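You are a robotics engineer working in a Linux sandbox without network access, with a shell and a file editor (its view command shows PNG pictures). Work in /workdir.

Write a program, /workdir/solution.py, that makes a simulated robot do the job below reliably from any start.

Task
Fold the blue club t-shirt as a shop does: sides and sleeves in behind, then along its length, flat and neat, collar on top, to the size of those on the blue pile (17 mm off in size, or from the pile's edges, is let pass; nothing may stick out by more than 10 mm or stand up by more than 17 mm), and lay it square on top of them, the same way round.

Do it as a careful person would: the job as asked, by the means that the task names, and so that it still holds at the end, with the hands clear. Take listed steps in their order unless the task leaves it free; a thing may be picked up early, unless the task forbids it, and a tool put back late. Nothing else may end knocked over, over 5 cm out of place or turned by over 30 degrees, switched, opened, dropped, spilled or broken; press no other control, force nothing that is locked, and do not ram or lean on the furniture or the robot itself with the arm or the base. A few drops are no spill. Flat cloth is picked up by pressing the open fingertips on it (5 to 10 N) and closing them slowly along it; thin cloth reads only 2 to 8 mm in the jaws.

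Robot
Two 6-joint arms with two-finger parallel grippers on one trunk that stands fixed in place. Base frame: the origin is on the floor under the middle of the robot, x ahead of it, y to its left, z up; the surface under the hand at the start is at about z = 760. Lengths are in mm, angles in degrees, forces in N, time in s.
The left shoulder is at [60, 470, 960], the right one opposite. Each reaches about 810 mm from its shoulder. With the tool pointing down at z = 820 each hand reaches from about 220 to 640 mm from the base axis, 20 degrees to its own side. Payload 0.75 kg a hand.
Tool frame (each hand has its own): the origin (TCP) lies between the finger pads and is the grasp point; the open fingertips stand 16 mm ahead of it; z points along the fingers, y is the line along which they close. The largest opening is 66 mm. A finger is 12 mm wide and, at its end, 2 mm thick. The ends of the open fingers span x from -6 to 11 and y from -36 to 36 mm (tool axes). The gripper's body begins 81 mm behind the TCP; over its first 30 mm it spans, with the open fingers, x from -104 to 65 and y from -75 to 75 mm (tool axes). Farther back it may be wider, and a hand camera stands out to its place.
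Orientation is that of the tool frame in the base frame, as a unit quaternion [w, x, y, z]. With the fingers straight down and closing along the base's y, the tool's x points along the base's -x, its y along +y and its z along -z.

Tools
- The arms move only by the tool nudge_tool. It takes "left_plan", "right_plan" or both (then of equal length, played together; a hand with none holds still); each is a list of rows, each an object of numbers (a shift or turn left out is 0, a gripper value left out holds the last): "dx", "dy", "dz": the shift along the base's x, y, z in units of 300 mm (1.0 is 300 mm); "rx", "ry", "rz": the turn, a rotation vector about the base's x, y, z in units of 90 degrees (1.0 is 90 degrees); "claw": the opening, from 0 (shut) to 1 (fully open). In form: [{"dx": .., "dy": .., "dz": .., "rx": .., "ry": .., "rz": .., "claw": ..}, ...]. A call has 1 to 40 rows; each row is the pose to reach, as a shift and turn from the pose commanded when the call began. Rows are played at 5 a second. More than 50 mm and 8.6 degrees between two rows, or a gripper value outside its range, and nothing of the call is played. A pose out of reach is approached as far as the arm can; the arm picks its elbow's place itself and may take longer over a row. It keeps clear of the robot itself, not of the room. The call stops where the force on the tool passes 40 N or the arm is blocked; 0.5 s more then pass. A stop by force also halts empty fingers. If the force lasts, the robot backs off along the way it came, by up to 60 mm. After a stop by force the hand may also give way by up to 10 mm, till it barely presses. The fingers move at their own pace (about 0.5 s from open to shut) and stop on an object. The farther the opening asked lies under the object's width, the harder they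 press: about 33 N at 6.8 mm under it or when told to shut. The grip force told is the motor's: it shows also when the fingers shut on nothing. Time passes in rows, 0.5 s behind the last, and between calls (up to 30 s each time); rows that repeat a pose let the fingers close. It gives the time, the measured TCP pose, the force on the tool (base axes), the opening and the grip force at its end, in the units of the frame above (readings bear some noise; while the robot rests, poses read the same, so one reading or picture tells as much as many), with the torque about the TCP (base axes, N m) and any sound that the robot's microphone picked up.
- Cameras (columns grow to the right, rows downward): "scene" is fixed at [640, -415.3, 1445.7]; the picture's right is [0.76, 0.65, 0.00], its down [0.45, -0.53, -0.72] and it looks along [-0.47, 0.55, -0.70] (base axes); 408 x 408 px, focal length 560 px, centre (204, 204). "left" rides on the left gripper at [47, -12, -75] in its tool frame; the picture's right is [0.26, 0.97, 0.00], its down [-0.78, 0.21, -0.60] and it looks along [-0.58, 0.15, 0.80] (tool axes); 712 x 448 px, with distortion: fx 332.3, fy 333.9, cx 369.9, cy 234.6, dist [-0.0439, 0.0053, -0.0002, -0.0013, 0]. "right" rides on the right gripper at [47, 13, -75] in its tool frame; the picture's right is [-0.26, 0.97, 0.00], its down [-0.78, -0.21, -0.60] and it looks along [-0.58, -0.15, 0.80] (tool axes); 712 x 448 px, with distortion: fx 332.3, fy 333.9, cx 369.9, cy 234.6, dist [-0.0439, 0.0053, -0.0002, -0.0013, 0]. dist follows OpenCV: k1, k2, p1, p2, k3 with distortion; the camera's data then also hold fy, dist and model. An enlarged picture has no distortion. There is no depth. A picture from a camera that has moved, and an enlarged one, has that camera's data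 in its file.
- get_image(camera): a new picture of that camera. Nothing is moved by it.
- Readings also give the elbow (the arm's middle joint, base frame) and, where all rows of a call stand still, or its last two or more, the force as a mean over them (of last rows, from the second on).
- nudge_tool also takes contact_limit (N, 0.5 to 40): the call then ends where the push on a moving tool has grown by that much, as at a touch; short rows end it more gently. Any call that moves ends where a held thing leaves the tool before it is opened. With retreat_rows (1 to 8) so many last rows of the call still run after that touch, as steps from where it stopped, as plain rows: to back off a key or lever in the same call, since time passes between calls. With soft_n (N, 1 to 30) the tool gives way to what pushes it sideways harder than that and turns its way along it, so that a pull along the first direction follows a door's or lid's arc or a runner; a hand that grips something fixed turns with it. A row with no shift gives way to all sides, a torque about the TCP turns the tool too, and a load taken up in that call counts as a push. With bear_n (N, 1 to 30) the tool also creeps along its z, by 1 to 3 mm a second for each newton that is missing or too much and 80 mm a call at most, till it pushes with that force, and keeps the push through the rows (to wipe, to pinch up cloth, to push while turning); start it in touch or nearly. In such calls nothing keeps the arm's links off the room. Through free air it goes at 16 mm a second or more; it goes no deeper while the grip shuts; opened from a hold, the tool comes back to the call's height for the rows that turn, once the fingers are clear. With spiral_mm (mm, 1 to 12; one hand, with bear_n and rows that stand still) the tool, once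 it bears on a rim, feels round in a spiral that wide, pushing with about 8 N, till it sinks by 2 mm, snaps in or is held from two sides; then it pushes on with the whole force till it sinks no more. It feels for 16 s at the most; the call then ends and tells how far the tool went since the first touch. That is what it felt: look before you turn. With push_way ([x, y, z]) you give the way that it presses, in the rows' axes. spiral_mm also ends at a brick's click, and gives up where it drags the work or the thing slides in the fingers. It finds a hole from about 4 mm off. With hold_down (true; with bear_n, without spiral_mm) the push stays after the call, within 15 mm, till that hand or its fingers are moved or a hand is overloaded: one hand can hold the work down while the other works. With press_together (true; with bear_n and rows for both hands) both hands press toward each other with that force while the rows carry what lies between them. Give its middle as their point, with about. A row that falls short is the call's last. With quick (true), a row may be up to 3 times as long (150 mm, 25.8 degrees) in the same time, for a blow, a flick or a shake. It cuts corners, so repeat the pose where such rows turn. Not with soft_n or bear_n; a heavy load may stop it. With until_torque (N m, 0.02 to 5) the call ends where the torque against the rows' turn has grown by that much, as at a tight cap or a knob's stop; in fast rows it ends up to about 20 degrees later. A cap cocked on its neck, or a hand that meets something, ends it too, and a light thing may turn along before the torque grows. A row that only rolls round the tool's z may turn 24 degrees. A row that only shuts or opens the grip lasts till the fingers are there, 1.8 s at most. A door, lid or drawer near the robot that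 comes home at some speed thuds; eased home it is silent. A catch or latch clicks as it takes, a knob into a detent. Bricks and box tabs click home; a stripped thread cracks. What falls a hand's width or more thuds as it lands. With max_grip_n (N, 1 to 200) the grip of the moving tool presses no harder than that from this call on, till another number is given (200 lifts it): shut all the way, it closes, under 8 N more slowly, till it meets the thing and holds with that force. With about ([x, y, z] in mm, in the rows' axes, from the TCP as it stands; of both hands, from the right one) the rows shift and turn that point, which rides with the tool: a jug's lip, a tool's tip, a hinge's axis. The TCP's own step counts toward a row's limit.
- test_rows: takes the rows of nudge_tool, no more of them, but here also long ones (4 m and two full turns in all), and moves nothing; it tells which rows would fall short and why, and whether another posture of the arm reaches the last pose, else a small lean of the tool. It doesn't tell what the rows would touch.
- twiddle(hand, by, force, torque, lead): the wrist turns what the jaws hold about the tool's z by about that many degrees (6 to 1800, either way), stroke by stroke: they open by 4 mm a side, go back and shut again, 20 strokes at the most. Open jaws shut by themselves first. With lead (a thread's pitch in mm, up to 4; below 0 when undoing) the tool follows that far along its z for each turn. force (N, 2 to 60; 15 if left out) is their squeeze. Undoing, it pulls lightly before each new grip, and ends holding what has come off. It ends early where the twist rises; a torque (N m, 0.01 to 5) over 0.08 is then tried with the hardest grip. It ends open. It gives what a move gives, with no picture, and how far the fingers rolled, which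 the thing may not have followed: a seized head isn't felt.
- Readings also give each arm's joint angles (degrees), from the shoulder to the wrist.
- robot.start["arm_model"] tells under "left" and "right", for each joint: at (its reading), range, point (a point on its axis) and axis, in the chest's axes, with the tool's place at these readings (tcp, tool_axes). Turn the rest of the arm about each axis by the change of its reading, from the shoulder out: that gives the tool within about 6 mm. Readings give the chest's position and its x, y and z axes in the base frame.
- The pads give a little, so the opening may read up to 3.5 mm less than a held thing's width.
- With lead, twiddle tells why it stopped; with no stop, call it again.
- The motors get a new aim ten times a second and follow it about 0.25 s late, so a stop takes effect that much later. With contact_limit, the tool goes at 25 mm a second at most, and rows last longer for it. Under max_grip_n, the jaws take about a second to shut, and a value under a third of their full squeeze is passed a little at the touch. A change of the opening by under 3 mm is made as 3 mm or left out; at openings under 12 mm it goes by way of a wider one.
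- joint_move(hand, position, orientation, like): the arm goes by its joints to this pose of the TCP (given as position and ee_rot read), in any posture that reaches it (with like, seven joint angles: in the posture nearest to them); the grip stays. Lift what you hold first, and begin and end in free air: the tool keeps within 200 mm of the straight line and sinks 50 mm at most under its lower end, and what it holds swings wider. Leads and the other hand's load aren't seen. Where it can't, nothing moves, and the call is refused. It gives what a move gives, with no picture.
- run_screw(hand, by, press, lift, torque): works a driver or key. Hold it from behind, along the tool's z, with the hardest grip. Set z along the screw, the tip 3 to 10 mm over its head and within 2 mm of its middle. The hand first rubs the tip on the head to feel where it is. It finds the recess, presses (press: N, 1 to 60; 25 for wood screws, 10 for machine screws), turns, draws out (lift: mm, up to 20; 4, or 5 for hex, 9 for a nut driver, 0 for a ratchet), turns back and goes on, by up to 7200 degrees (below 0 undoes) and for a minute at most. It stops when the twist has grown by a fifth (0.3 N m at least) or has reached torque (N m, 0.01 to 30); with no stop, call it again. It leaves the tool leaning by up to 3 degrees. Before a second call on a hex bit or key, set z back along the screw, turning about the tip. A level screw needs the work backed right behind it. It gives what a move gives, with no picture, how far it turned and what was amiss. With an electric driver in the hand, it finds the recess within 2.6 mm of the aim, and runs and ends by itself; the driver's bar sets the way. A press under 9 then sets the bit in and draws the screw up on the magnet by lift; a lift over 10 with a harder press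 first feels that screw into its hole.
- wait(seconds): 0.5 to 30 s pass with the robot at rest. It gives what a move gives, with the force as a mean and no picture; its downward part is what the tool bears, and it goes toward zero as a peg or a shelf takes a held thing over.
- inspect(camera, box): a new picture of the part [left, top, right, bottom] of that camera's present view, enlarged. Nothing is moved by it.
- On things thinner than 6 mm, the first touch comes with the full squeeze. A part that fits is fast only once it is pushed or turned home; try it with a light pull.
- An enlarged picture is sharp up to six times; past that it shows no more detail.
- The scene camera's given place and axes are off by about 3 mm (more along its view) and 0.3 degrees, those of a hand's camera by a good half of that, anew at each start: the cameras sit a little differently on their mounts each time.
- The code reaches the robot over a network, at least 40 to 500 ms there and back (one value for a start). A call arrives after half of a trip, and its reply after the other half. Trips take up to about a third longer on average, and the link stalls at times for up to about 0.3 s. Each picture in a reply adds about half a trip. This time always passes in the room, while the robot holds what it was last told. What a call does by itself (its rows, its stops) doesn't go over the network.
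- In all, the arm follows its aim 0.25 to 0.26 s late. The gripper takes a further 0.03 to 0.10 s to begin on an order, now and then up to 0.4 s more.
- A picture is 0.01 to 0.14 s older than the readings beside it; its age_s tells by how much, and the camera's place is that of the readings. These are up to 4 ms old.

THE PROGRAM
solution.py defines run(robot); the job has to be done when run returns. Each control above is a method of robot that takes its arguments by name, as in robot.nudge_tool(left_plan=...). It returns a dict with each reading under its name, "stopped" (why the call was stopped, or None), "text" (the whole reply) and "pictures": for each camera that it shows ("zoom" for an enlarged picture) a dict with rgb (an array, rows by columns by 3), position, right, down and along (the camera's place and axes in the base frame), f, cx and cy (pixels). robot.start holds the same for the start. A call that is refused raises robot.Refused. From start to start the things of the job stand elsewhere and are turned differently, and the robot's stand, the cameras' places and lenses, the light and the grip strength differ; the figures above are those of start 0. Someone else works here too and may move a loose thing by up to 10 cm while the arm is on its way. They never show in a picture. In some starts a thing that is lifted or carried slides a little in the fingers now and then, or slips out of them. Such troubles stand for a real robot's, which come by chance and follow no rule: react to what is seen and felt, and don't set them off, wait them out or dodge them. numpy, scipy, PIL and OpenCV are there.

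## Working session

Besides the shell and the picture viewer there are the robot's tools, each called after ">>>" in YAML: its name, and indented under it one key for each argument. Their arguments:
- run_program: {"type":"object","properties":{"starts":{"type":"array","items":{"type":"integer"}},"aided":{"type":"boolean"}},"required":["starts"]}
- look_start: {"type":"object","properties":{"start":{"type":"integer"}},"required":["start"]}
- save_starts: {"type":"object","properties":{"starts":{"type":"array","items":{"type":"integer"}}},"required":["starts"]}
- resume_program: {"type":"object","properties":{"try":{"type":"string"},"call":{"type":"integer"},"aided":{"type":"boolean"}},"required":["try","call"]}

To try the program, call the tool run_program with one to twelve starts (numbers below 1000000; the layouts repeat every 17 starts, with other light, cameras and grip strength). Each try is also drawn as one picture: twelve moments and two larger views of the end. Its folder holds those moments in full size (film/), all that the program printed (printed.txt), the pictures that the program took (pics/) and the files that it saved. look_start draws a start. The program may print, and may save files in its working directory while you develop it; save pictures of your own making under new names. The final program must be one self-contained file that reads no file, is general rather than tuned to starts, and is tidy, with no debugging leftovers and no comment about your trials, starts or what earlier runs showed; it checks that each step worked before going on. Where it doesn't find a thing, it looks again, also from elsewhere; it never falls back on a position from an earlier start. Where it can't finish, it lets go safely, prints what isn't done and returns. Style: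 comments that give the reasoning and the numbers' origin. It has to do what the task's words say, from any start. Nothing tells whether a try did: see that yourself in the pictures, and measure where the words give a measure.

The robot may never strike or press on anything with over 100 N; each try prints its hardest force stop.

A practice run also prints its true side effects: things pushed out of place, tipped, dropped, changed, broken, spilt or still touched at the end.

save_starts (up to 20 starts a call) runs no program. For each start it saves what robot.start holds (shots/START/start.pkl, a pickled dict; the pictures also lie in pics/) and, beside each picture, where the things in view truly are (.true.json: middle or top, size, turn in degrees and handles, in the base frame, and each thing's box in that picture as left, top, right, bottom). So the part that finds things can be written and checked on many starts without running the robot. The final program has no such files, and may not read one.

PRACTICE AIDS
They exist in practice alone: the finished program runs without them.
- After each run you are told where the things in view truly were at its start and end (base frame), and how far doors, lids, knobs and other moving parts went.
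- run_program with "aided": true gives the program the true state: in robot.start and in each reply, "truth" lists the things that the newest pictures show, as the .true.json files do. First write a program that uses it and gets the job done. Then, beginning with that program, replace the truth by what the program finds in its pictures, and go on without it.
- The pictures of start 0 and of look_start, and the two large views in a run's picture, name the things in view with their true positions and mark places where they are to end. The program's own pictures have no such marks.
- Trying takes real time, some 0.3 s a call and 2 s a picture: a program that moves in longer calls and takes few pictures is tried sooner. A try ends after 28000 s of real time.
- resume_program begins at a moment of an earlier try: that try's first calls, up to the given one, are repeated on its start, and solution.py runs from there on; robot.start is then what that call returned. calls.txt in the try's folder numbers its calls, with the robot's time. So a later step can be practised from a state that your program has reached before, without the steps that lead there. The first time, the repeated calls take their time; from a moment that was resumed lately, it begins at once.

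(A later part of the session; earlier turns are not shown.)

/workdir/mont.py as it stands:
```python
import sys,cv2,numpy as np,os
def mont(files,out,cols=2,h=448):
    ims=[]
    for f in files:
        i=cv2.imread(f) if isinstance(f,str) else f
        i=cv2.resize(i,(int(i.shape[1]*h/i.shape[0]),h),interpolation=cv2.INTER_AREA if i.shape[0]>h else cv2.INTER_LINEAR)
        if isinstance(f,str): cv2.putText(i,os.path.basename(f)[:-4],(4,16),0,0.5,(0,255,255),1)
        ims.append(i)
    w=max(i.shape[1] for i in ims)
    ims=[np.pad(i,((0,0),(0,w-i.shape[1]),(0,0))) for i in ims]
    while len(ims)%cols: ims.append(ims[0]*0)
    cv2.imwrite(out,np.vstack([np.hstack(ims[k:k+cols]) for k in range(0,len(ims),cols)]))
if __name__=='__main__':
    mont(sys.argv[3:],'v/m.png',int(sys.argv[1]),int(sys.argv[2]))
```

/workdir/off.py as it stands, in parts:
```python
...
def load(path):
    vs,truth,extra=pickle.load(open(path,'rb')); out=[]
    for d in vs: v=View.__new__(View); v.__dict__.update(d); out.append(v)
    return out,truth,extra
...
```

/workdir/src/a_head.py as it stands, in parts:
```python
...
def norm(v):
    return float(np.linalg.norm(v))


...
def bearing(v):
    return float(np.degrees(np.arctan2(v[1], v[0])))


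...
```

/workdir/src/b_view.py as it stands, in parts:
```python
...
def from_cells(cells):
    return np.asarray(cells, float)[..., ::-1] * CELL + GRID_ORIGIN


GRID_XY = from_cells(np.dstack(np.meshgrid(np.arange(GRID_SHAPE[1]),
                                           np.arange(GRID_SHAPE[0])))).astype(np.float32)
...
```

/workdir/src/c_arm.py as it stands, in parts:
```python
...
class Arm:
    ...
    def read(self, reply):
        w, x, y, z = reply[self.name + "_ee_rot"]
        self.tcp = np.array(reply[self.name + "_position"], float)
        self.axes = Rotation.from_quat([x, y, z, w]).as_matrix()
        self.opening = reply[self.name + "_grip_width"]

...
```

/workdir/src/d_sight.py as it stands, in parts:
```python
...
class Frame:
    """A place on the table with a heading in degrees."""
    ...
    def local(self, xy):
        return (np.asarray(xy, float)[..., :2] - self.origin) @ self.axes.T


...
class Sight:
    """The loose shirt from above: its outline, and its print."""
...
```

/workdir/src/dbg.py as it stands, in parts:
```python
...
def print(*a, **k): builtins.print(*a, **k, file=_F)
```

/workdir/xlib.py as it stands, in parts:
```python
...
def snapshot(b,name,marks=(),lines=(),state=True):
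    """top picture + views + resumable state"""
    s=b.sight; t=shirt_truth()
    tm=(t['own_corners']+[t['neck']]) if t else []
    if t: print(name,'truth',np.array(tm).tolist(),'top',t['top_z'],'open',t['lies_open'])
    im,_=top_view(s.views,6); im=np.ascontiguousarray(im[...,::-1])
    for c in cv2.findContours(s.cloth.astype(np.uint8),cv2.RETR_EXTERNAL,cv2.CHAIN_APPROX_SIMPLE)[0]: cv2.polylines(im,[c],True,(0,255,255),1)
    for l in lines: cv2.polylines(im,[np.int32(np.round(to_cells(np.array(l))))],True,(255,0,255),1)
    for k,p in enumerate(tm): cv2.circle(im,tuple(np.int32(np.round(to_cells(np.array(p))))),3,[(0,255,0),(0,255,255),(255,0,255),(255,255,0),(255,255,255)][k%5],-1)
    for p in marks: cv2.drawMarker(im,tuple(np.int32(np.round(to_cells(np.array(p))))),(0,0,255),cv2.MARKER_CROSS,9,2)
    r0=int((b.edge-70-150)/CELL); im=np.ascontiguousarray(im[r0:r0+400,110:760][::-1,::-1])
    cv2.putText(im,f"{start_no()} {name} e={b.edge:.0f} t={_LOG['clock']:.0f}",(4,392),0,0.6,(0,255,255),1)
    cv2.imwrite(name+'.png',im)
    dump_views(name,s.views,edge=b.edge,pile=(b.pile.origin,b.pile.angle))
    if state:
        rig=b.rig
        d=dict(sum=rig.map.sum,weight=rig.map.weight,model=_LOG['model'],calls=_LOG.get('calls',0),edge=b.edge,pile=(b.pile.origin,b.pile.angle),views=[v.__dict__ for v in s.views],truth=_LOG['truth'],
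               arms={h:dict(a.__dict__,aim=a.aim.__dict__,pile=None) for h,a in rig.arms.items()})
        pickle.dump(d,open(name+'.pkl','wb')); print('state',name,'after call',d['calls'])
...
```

View /workdir/v/m3.png

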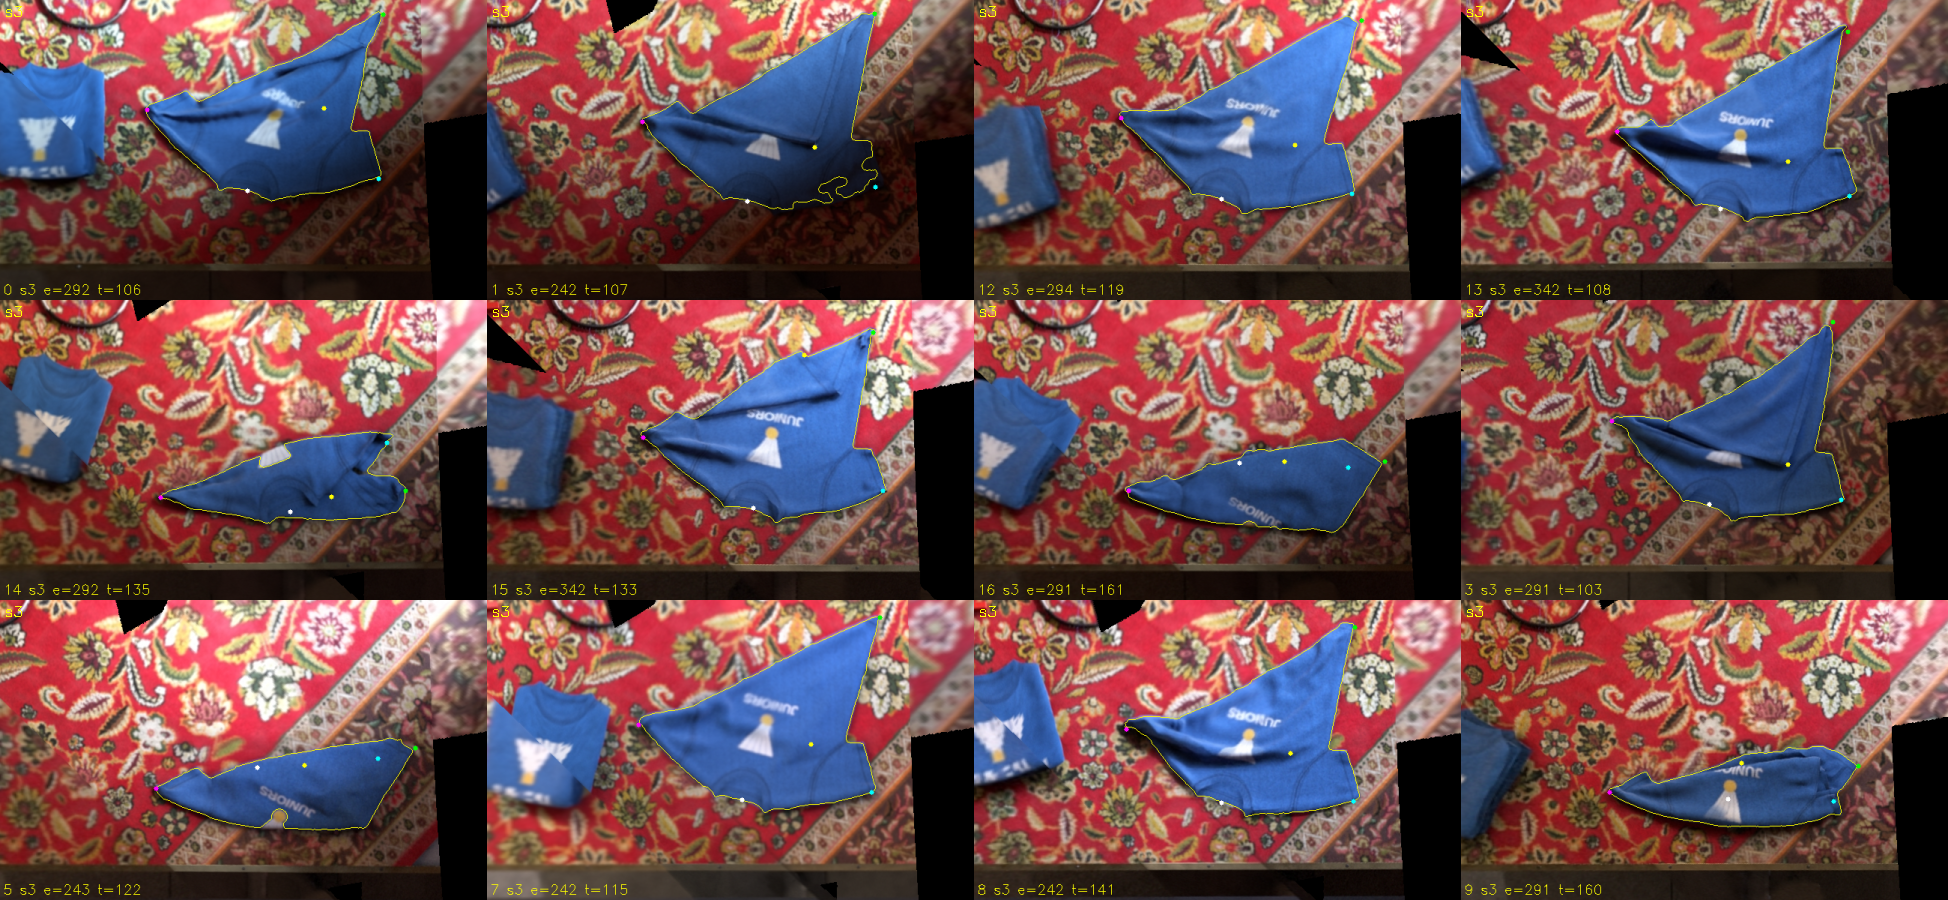

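View /workdir/v/m.png

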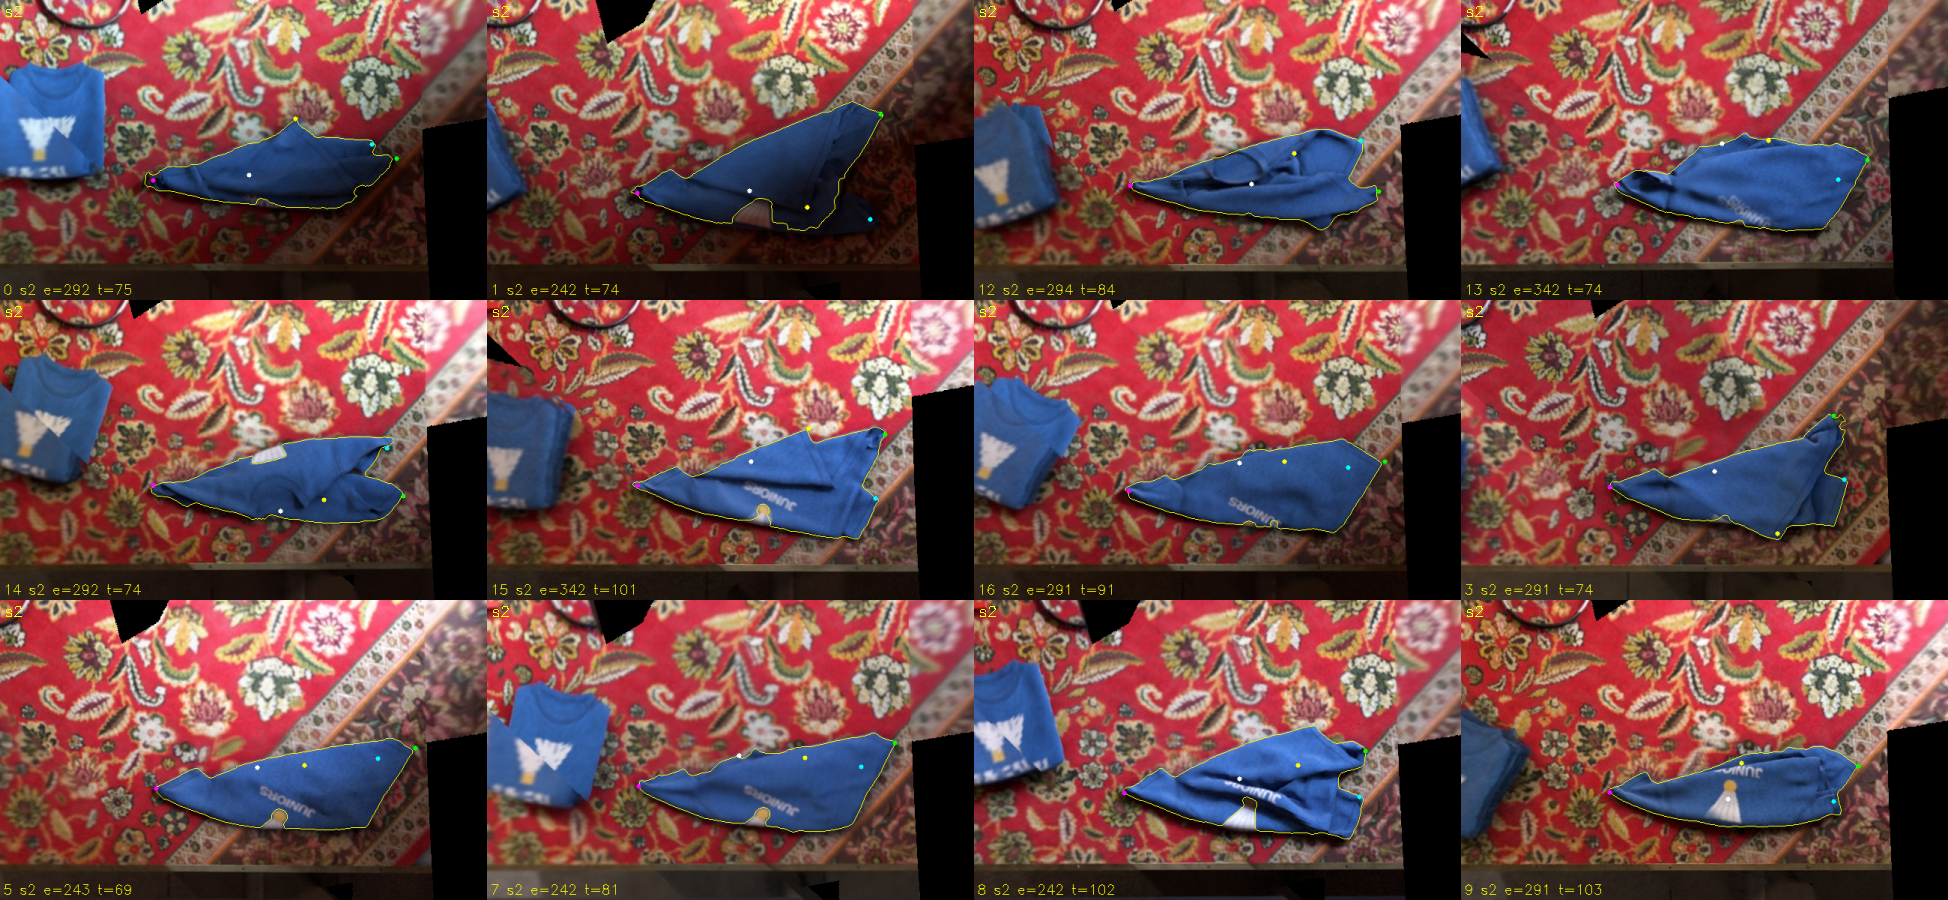

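```bash
cd /workdir && grep -A12 "^ends" runs/023_start5/log.txt | head -16 | cut -c1-250; echo; grep -A12 "^ends" runs/023_start16/log.txt | head -14 | cut -c1-250; echo;  grep -A9 "^ends" runs/023_start7/log.txt | head -14 | cut -c1-250; for s in 8 9 15; do grep -B7 "TROUBLE the right" runs/023_start$s/log.txt | cut -c1-250; echo; done; ls runs/023_start5/pics
```

```text
ends ((array([392.8,   3.6]), array([0.2, 1. ])), (array([ 467.1, -482.3]), array([ 0.2, -1. ]))) 491.5779672005775
   #33 t=74.3 real=2 n=24  l:[380.2, 96.9, 1020.2] w=65.9 F=[2.1, -1.9, 3.1] r:[398.5, -441.6, 1054.3] w=65.9 F=[1.1, 0.3, 3.6] right hand out of reach, approached as far as the arm can: row 11 (row 11: joint 6 at its end (1 is at the shoulder); shor
   #36 t=76.8 real=1 n=14  l:[377.4, 89.0, 995.9] w=65.9 F=[1.7, 0.1, 2.9] r:[399.3, -441.7, 1051.8] w=65.9 F=[0.5, 0.8, 1.9] right hand out of reach, approached as far as the arm can: row 1 (row 1: joint 6 at its end (1 is at the shoulder); short by
   #37 t=78.6 real=2 n=7  l:[385.8, 22.5, 812.6] w=65.9 F=[-8.4, 11.1, 1.5] r:[459.5, -475.9, 826.4] w=65.9 F=[-10.4, -1.0, 1.1] left hand out of reach, approached as far as the arm can: row 6 (row 6: joint 2 at its end (1 is at the shoulder); short 
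   #38 t=79.4 real=2 n=2  l:[390.8, 13.5, 804.0] w=65.9 F=[2.3, -2.4, 0.9] r:[471.3, -479.4, 798.0] w=65.9 F=[-11.5, -0.3, 2.0] left hand out of reach, approached as far as the arm can: row 1 (row 1: joint 2 at its end (1 is at the shoulder); short b
   #39 t=80.6 real=3 n=1  l:[389.0, 13.8, 801.2] w=0.0 F=[0.4, -0.2, 1.6] r:[471.8, -479.5, 797.7] w=0.0 F=[-9.1, -0.3, 2.0] 
TROUBLE the left hand holds no cloth
   #40 t=81.7 real=1 n=1  l:[388.8, 13.9, 801.0] w=65.9 F=[-0.1, 1.1, 1.1] r:[472.0, -479.6, 797.7] w=65.9 F=[-9.1, 0.2, 3.2] 
   #41 t=83.1 real=2 n=3  l:[384.9, 13.7, 884.6] w=65.9 F=[1.2, -0.9, -4.6] r:[473.9, -478.9, 881.8] w=65.9 F=[-1.2, -0.1, -4.9] 
   #42 t=86.1 real=2 n=11  l:[375.6, 164.9, 1185.0] w=65.9 F=[-6.2, 5.2, -9.9] r:[345.7, -409.5, 1214.2] w=65.9 F=[-1.9, -1.8, -6.4] 
trouble44 truth [[475.0, -502.0, 766.0], [441.0, -280.0, 764.0], [395.0, 17.0, 771.0], [455.0, -427.0, 763.0], [437.0, -186.0, 762.0]] top 793.0 open 0.42
ends ((array([391.7,   3.6]), array([0.1, 1. ])), (array([ 467.4, -482.2]), array([ 0.2, -1. ]))) 491.66072085695697
   #45 t=91.0 real=2 n=24  l:[382.2, 92.9, 1029.2] w=65.9 F=[1.4, -0.8, 3.9] r:[401.2, -447.3, 1049.5] w=65.9 F=[0.6, 0.4, 5.0] right hand out of reach, approached as far as the arm can: row 11 (row 11: joint 6 at its end (1 is at the shoulder); shor
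   #48 t=93.4 real=1 n=14  l:[379.6, 85.3, 1004.4] w=65.9 F=[0.9, -1.3, 3.0] r:[401.1, -446.6, 1046.8] w=65.9 F=[1.0, 2.2, 2.7] right hand out of reach, approached as far as the arm can: row 1 (row 1: joint 6 at its end (1 is at the shoulder); short 
   #49 t=95.2 real=1 n=7  l:[384.7, 22.6, 818.3] w=65.9 F=[-6.6, 7.6, 1.4] r:[463.6, -479.0, 823.6] w=65.9 F=[-11.4, -0.7, 0.5] left hand out of reach, approached as far as the arm can: row 6 (row 6: joint 2 at its end (1 is at the shoulder); short b
   #50 t=96.1 real=2 n=2  l:[386.3, 13.8, 803.0] w=65.9 F=[3.9, -5.7, 0.7] r:[473.3, -481.8, 795.2] w=65.9 F=[-10.6, -1.5, 2.4] left hand out of reach, approached as far as the arm can: row 1 (row 1: joint 2 at its end (1 is at the shoulder); short b

ends ((array([438.9,  11.2]), array([0.2, 1. ])), (array([ 489.7, -471.8]), array([ 0.2, -1. ]))) 485.6670081612914
   #33 t=97.7 real=3 n=24  l:[425.6, 105.4, 1025.7] w=66.0 F=[0.4, 1.5, 2.2] r:[429.5, -426.7, 1055.7] w=66.0 F=[-0.4, 0.7, 3.2] right hand out of reach, approached as far as the arm can: row 11 (row 11: joint 6 at its end (1 is at the shoulder); sho
   #36 t=101.7 real=1 n=14  l:[424.3, 98.8, 1002.8] w=66.0 F=[1.3, -0.9, 2.4] r:[429.5, -426.8, 1051.6] w=66.0 F=[2.2, 0.2, 2.8] right hand out of reach, approached as far as the arm can: row 1 (row 1: joint 6 at its end (1 is at the shoulder); short
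   #37 t=103.8 real=2 n=7  l:[435.0, 34.0, 840.6] w=66.0 F=[-7.0, 8.7, 2.1] r:[484.0, -462.1, 827.1] w=66.0 F=[-10.3, -0.6, 2.2] left hand out of reach, approached as far as the arm can: row 6 (row 6: joint 2 at its end (1 is at the shoulder); short 
   #38 t=105.3 real=2 n=2  l:[433.5, 26.1, 812.0] w=66.0 F=[-2.4, 2.6, 1.6] r:[492.3, -463.5, 795.8] w=66.0 F=[-11.9, -0.4, 1.8] left hand out of reach, approached as far as the arm can: row 1 (row 1: joint 2 at its end (1 is at the shoulder); short 
   #39 t=106.8 real=2 n=1  l:[432.5, 26.7, 809.7] w=0.0 F=[-6.5, 6.5, 1.1] r:[492.4, -463.8, 795.8] w=0.0 F=[-9.6, -0.1, 2.5] 
TROUBLE the left hand holds no cloth
   #40 t=108.4 real=2 n=1  l:[431.9, 26.1, 811.2] w=66.0 F=[-5.1, 7.2, 1.8] r:[492.6, -464.0, 795.7] w=66.0 F=[-8.7, 0.1, 3.4] 
   #41 t=110.0 real=1 n=3  l:[429.5, 27.3, 896.7] w=66.0 F=[0.7, -1.6, -4.1] r:[494.1, -463.7, 868.7] w=66.0 F=[0.1, -0.6, -5.8] right hand out of reach, approached as far as the arm can: row 3 (row 3: joint 6 at its end (1 is at the shoulder); short
   #42 t=113.2 real=2 n=11  l:[423.3, 172.6, 1194.8] w=66.0 F=[-10.6, 6.7, -9.1] r:[387.0, -401.7, 1215.8] w=66.0 F=[-7.0, -3.2, -9.0] 
trouble44 truth [[497.0, -494.0, 763.0], [496.0, -292.0, 769.0], [438.0, 20.0, 775.0], [485.0, -420.0, 763.0], [494.0, -202.0, 764.0]] top 791.0 open 0.42
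ends ((array([438.9,  11.2]), array([0.2, 1. ])), (array([ 489.7, -471.8]), array([ 0.2, -1. ]))) 485.6740302347292
   #45 t=119.8 real=3 n=24  l:[431.0, 101.8, 1037.7] w=66.0 F=[1.0, -0.4, 3.7] r:[426.2, -432.5, 1062.4] w=66.0 F=[-0.4, 1.3, 3.4] right hand out of reach, approached as far as the arm can: row 11 (row 11: joint 6 at its end (1 is at the shoulder); s
   #48 t=123.7 real=2 n=14  l:[429.2, 93.8, 1012.6] w=66.0 F=[0.6, -0.4, 4.4] r:[426.5, -432.9, 1059.1] w=66.0 F=[2.2, 0.9, 3.3] right hand out of reach, approached as far as the arm can: row 1 (row 1: joint 6 at its end (1 is at the shoulder); short

ends ((array([395.8,   9.5]), array([0., 1.])), (array([ 480.5, -472.3]), array([ 0.4, -0.9]))) 489.21239116291446
   #33 t=89.5 real=6 n=24  l:[387.6, 13.2, 839.1] w=66.0 F=[-9.8, 13.2, 0.1] r:[473.8, -476.4, 848.1] w=63.5 F=[1.5, 0.1, 3.0] 
   #36 t=93.6 real=2 n=1  l:[395.0, 19.4, 799.6] w=36.0 F=[1.0, -1.4, 3.0] r:[482.4, -473.6, 808.8] w=35.6 F=[-5.8, 0.1, 1.8] 
   #37 t=94.8 real=4 n=2  l:[396.7, 15.7, 794.0] w=36.0 F=[-0.9, 2.1, 1.0] r:[480.7, -477.1, 801.5] w=35.6 F=[-8.0, 0.8, 1.5] 
   #38 t=96.2 real=5 n=2  l:[395.9, 16.7, 776.1] w=36.0 F=[-10.4, 14.3, 5.0] r:[481.4, -477.6, 782.1] w=35.6 F=[-8.9, 0.8, 1.0] 
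   #39 t=98.0 real=11 n=1  l:[396.6, 16.2, 775.8] w=2.2 F=[-9.4, 13.2, 4.3] r:[482.9, -477.7, 782.0] w=2.8 F=[-5.1, 0.6, 2.8] 
   #40 t=101.9 real=24 n=15  l:[191.1, -132.0, 1135.0] w=2.2 F=[-2.5, 16.9, -9.5] r:[410.6, -598.5, 1150.1] w=2.8 F=[-8.5, 4.4, -8.3] 
   #41 t=106.6 real=32 n=19  l:[519.0, 24.4, 786.8] w=2.2 F=[1.7, -2.5, 3.6] r:[723.1, -449.6, 782.1] w=2.8 F=[-19.1, -1.0, 2.2] 
   #42 t=107.9 real=7 n=1  l:[520.0, 25.5, 786.0] w=30.4 F=[2.9, -2.2, 1.8] r:[725.4, -449.1, 782.9] w=29.8 F=[-12.2, -1.4, 3.4] 
   #43 t=109.3 real=7 n=3  l:[516.6, 27.3, 862.7] w=30.4 F=[-0.2, -1.6, -4.0] r:[722.4, -451.6, 858.2] w=29.8 F=[0.4, 0.2, -5.2] 
   #4 t=7.4 real=2 n=14  l:[372.3, 168.9, 1182.0] w=66.0 F=[-7.5, 7.3, -7.5] r:[328.1, -402.6, 1214.9] w=66.0 F=[5.9, 3.8, 6.9] 
s0 truth [[468.0, -101.0, 763.0], [414.0, -131.0, 762.0], [385.0, -63.0, 761.0], [464.0, -239.0, 762.0], [373.0, -161.0, 762.0]] top 825.0 open 0.22
   #7 t=25.2 real=9 n=11  l:[290.2, 397.1, 1201.0] w=66.0 F=[6.4, -2.1, 6.9] r:[456.0, -229.4, 842.4] w=66.0 F=[-8.2, -4.9, 1.1] 
   #9 t=28.2 real=6 n=1  r:[462.2, -227.6, 804.9] w=43.9 F=[-8.2, -2.6, 1.8] 
   #10 t=29.5 real=11 n=2  r:[468.0, -225.3, 802.2] w=43.9 F=[-9.0, -4.1, 2.9] 
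   #11 t=30.8 real=15 n=2  r:[467.5, -225.6, 783.3] w=43.9 F=[-7.2, -3.4, 3.3] 
   #12 t=32.9 real=27 n=1  r:[468.6, -225.7, 782.2] w=0.0 F=[-4.6, -1.5, 0.9] 
TROUBLE the right hand holds no cloth

s0 truth [[494.0, -59.0, 763.0], [435.0, -76.0, 762.0], [422.0, -4.0, 761.0], [459.0, -193.0, 762.0], [388.0, -96.0, 762.0]] top 825.0 open 0.22
   #7 t=23.8 real=8 n=11  l:[292.3, 396.2, 1200.6] w=65.9 F=[5.6, -2.4, 5.4] r:[450.4, -172.1, 842.1] w=65.9 F=[-8.9, -7.0, 0.6] 
   #9 t=26.2 real=6 n=1  r:[455.7, -174.0, 800.5] w=44.0 F=[0.6, 1.0, 3.5] 
   #10 t=27.3 real=7 n=2  r:[457.5, -172.5, 795.0] w=44.0 F=[-10.3, -4.6, 2.3] 
   #11 t=28.4 real=14 n=2  r:[461.1, -171.6, 781.7] w=44.4 F=[-11.2, -7.5, 7.6] 
   #12 t=30.7 real=35 n=1  r:[463.7, -173.1, 781.4] w=0.7 F=[-9.0, -7.1, 5.6] 
   #13 t=36.0 real=58 n=23  r:[432.5, 36.8, 1293.8] w=0.4 F=[-9.3, -12.4, -13.0] 
TROUBLE the right hand holds no cloth

   #4 t=7.0 real=2 n=14  l:[370.9, 168.0, 1182.3] w=66.0 F=[-8.4, 8.2, -8.9] r:[328.0, -403.9, 1213.7] w=66.0 F=[6.3, 3.7, 6.5] 
s0 truth [[593.0, -128.0, 763.0], [532.0, -137.0, 762.0], [529.0, -63.0, 761.0], [539.0, -256.0, 762.0], [483.0, -150.0, 762.0]] top 825.0 open 0.22
   #7 t=26.1 real=11 n=11  l:[288.5, 400.1, 1200.4] w=66.0 F=[6.2, -2.8, 6.1] r:[525.7, -248.4, 842.8] w=66.0 F=[-8.4, -4.4, 0.2] 
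   #9 t=28.0 real=2 n=1  r:[521.3, -245.5, 803.4] w=44.0 F=[1.4, -0.4, 2.8] 
   #10 t=29.1 real=7 n=2  r:[524.2, -246.0, 798.5] w=44.0 F=[-10.0, -4.6, 2.3] 
   #11 t=30.4 real=8 n=2  r:[528.9, -243.8, 782.1] w=44.0 F=[-7.4, -3.7, 2.3] 
   #12 t=32.2 real=23 n=1  r:[529.5, -244.7, 781.9] w=0.0 F=[-6.9, -3.5, 2.0] 
TROUBLE the right hand holds no cloth

000_left.json
000_left.png
000_right.json
000_right.png
000_scene.json
000_scene.png
002_left.json
002_left.png
003_right.json
003_right.png
006_left.json
006_left.png
007_right.json
007_right.png
010_right.json
010_right.png
023_left.json
023_left.png
024_right.json
024_right.png
026_right.json
026_right.png
039_left.json
039_left.png
040_right.json
040_right.png
043_left.json
043_left.png
044_right.json
044_right.png
054_left.json
054_left.png
055_right.json
055_right.png
058_left.json
058_left.png
059_right.json
059_right.png
069_left.json
069_left.png
070_right.json
070_right.png
072_left.json
072_left.png
073_right.json
073_right.png
083_left.json
083_left.png
084_right.json
084_right.png
087_left.json
087_left.png
088_right.json
088_right.png
```

```bash
cd /workdir && cat > t4.py <<'E'
exec(open('off.py').read())
import matplotlib; matplotlib.use('Agg'); import matplotlib.pyplot as plt
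fig,ax=plt.subplots(figsize=(11,10))
for k in (0,3,7,8,12,13,15):
    V,T,ex=load(f'runs/023_start{k}/s3.views'); s=Sight(V,Frame(*ex['pile']),4)
    t=[t for t in T if t['name'].startswith('blue')][0]; K=np.array(t['own_corners']+[t['neck']])[:,:2]
    # frame by sleeve tip 3 and neck
    a=bearing(K[3]-K[4]); 
    print(k,norm(K[3]-K[4]),norm(K[0]-K[3]),norm(K[0]-K[4]),norm(K[2]-K[4]),norm(K[2]-K[3]))
    src=np.array([(0,157),(317,240),(410,0)],float); dst=K[[0,3,4]]
    A=(src-src.mean(0)).T@(dst-dst.mean(0)); ang=np.degrees(np.arctan2(A[0,1]-A[1,0],A[0,0]+A[1,1]))
    F=Frame((0,0),ang); F.origin=dst.mean(0)-F(src.mean(0)); print(ang,F.local(K).round().tolist())
    c=from_cells(cv2.findContours(s.cloth.astype(np.uint8),cv2.RETR_EXTERNAL,cv2.CHAIN_APPROX_NONE)[0][0][:,0])
    L=F.local(c); ax.plot(L[:,1],L[:,0],lw=0.7)
    pr=F.local(GRID_XY[s.cloth&~s.blue]); ax.plot(pr[:,1],pr[:,0],',')
ax.set_aspect(1); ax.set_xticks(range(-260,261,20)); ax.set_yticks(range(-20,441,20)); ax.grid(); plt.xticks(fontsize=7); plt.tight_layout(); plt.savefig('v/p.png',dpi=100)
E
python3 t4.py
```

```text
Traceback (most recent call last):
  File "/workdir/t4.py", line 2, in <module>
    import matplotlib; matplotlib.use('Agg'); import matplotlib.pyplot as plt
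    ^^^^^^^^^^^^^^^^^
ModuleNotFoundError: No module named 'matplotlib'
```

View /workdir/v/p.png

```text
The path /workdir/v/p.png does not exist. Please provide a valid path.
```

```bash
cd /workdir && cat >> off.py <<'E'
class Plot:
    """points are (d, n): d up, n to the right"""
    def __init__(s,d=(-30,450),n=(-270,270),k=2):
        s.d,s.n,s.k=d,n,k; s.im=np.full((int((d[1]-d[0])*k),int((n[1]-n[0])*k),3),255,np.uint8); s.c=0
        for v in range(-600,601,20):
            cv2.line(s.im,s.p((v,n[0])),s.p((v,n[1])),(225,225,225) if v%100 else (160,160,160)); cv2.line(s.im,s.p((d[0],v)),s.p((d[1],v)),(225,225,225) if v%100 else (160,160,160))
            if v%100==0: cv2.putText(s.im,str(v),s.p((v,n[0])),0,0.4,(0,0,0)); cv2.putText(s.im,str(v),s.p((d[0]+2,v)),0,0.4,(0,0,0))
    def p(s,q): return (int((q[1]-s.n[0])*s.k),int((s.d[1]-q[0])*s.k))
    def line(s,P,col=None,w=1):
        if col is None: s.c+=1; col=[(255,0,0),(0,160,0),(0,0,255),(200,0,200),(0,160,200),(200,160,0),(90,90,90)][s.c%7]
        cv2.polylines(s.im,[np.int32([s.p(q) for q in P])],True,col,w,cv2.LINE_AA)
    def dots(s,P,col=(120,120,120)):
        for q in P: cv2.circle(s.im,s.p(q),1,col,-1)
def rim(mask): return from_cells(max(cv2.findContours(mask.astype(np.uint8),cv2.RETR_EXTERNAL,cv2.CHAIN_APPROX_NONE)[0],key=len)[:,0])
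def corners(T):
    t=[t for t in T if t['name'].startswith('blue')][0]; return np.array(t['own_corners']+[t['neck']])[:,:2]
E
cat > t4.py <<'E'
exec(open('off.py').read())
P=Plot()
for k in (0,3,7,8,12,13,15):
    V,T,ex=load(f'runs/023_start{k}/s3.views'); s=Sight(V,Frame(*ex['pile']),4); K=corners(T)
    print(k,np.array([norm(K[3]-K[4]),norm(K[0]-K[3]),norm(K[0]-K[4]),norm(K[2]-K[4]),norm(K[2]-K[3])]))
    src=np.array([(0,157),(317,240),(410,0)],float); dst=K[[0,3,4]]
    A=(src-src.mean(0)).T@(dst-dst.mean(0)); ang=np.degrees(np.arctan2(A[0,1]-A[1,0],A[0,0]+A[1,1]))
    F=Frame((0,0),ang); F.origin=dst.mean(0)-F(src.mean(0)); print(ang,F.local(K).round().tolist())
    P.line(F.local(rim(s.cloth)))
    if k==7: P.dots(F.local(GRID_XY[s.cloth&~s.blue]))
cv2.imwrite('v/p.png',P.im)
E
python3 t4.py
```

```text
0 [263.1 328.1 444.2 257.5 482.8]
163.60213755482516 [[-1.0, 158.0], [212.0, 98.0], [315.0, -241.0], [316.0, 242.0], [413.0, -3.0]]
3 [264.2 356.4 440.7 256.1 485.1]
166.1411881606686 [[-9.0, 149.0], [290.0, 131.0], [290.0, -232.0], [332.0, 251.0], [404.0, -3.0]]
7 [260.4 350.4 458.2 255.6 486.1]
163.10844665012024 [[-14.0, 157.0], [268.0, 97.0], [332.0, -244.0], [326.0, 242.0], [416.0, -2.0]]
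8 [265.  347.  441.  240.8 477.2]
163.3602915894988 [[-6.0, 152.0], [271.0, 100.0], [319.0, -228.0], [327.0, 249.0], [406.0, -4.0]]
12 [261.2 347.6 454.3 257.5 486.1]
162.22546250877585 [[-12.0, 156.0], [266.0, 106.0], [322.0, -243.0], [325.0, 243.0], [414.0, -2.0]]
13 [259.2 329.  436.3 257.2 481.6]
165.23008324571757 [[1.0, 156.0], [283.0, 106.0], [312.0, -239.0], [318.0, 242.0], [408.0, -1.0]]
15 [261.4 316.6 425.2 261.3 490.6]
167.20780590184413 [[9.0, 155.0], [83.0, 30.0], [316.0, -247.0], [313.0, 243.0], [405.0, -1.0]]
```

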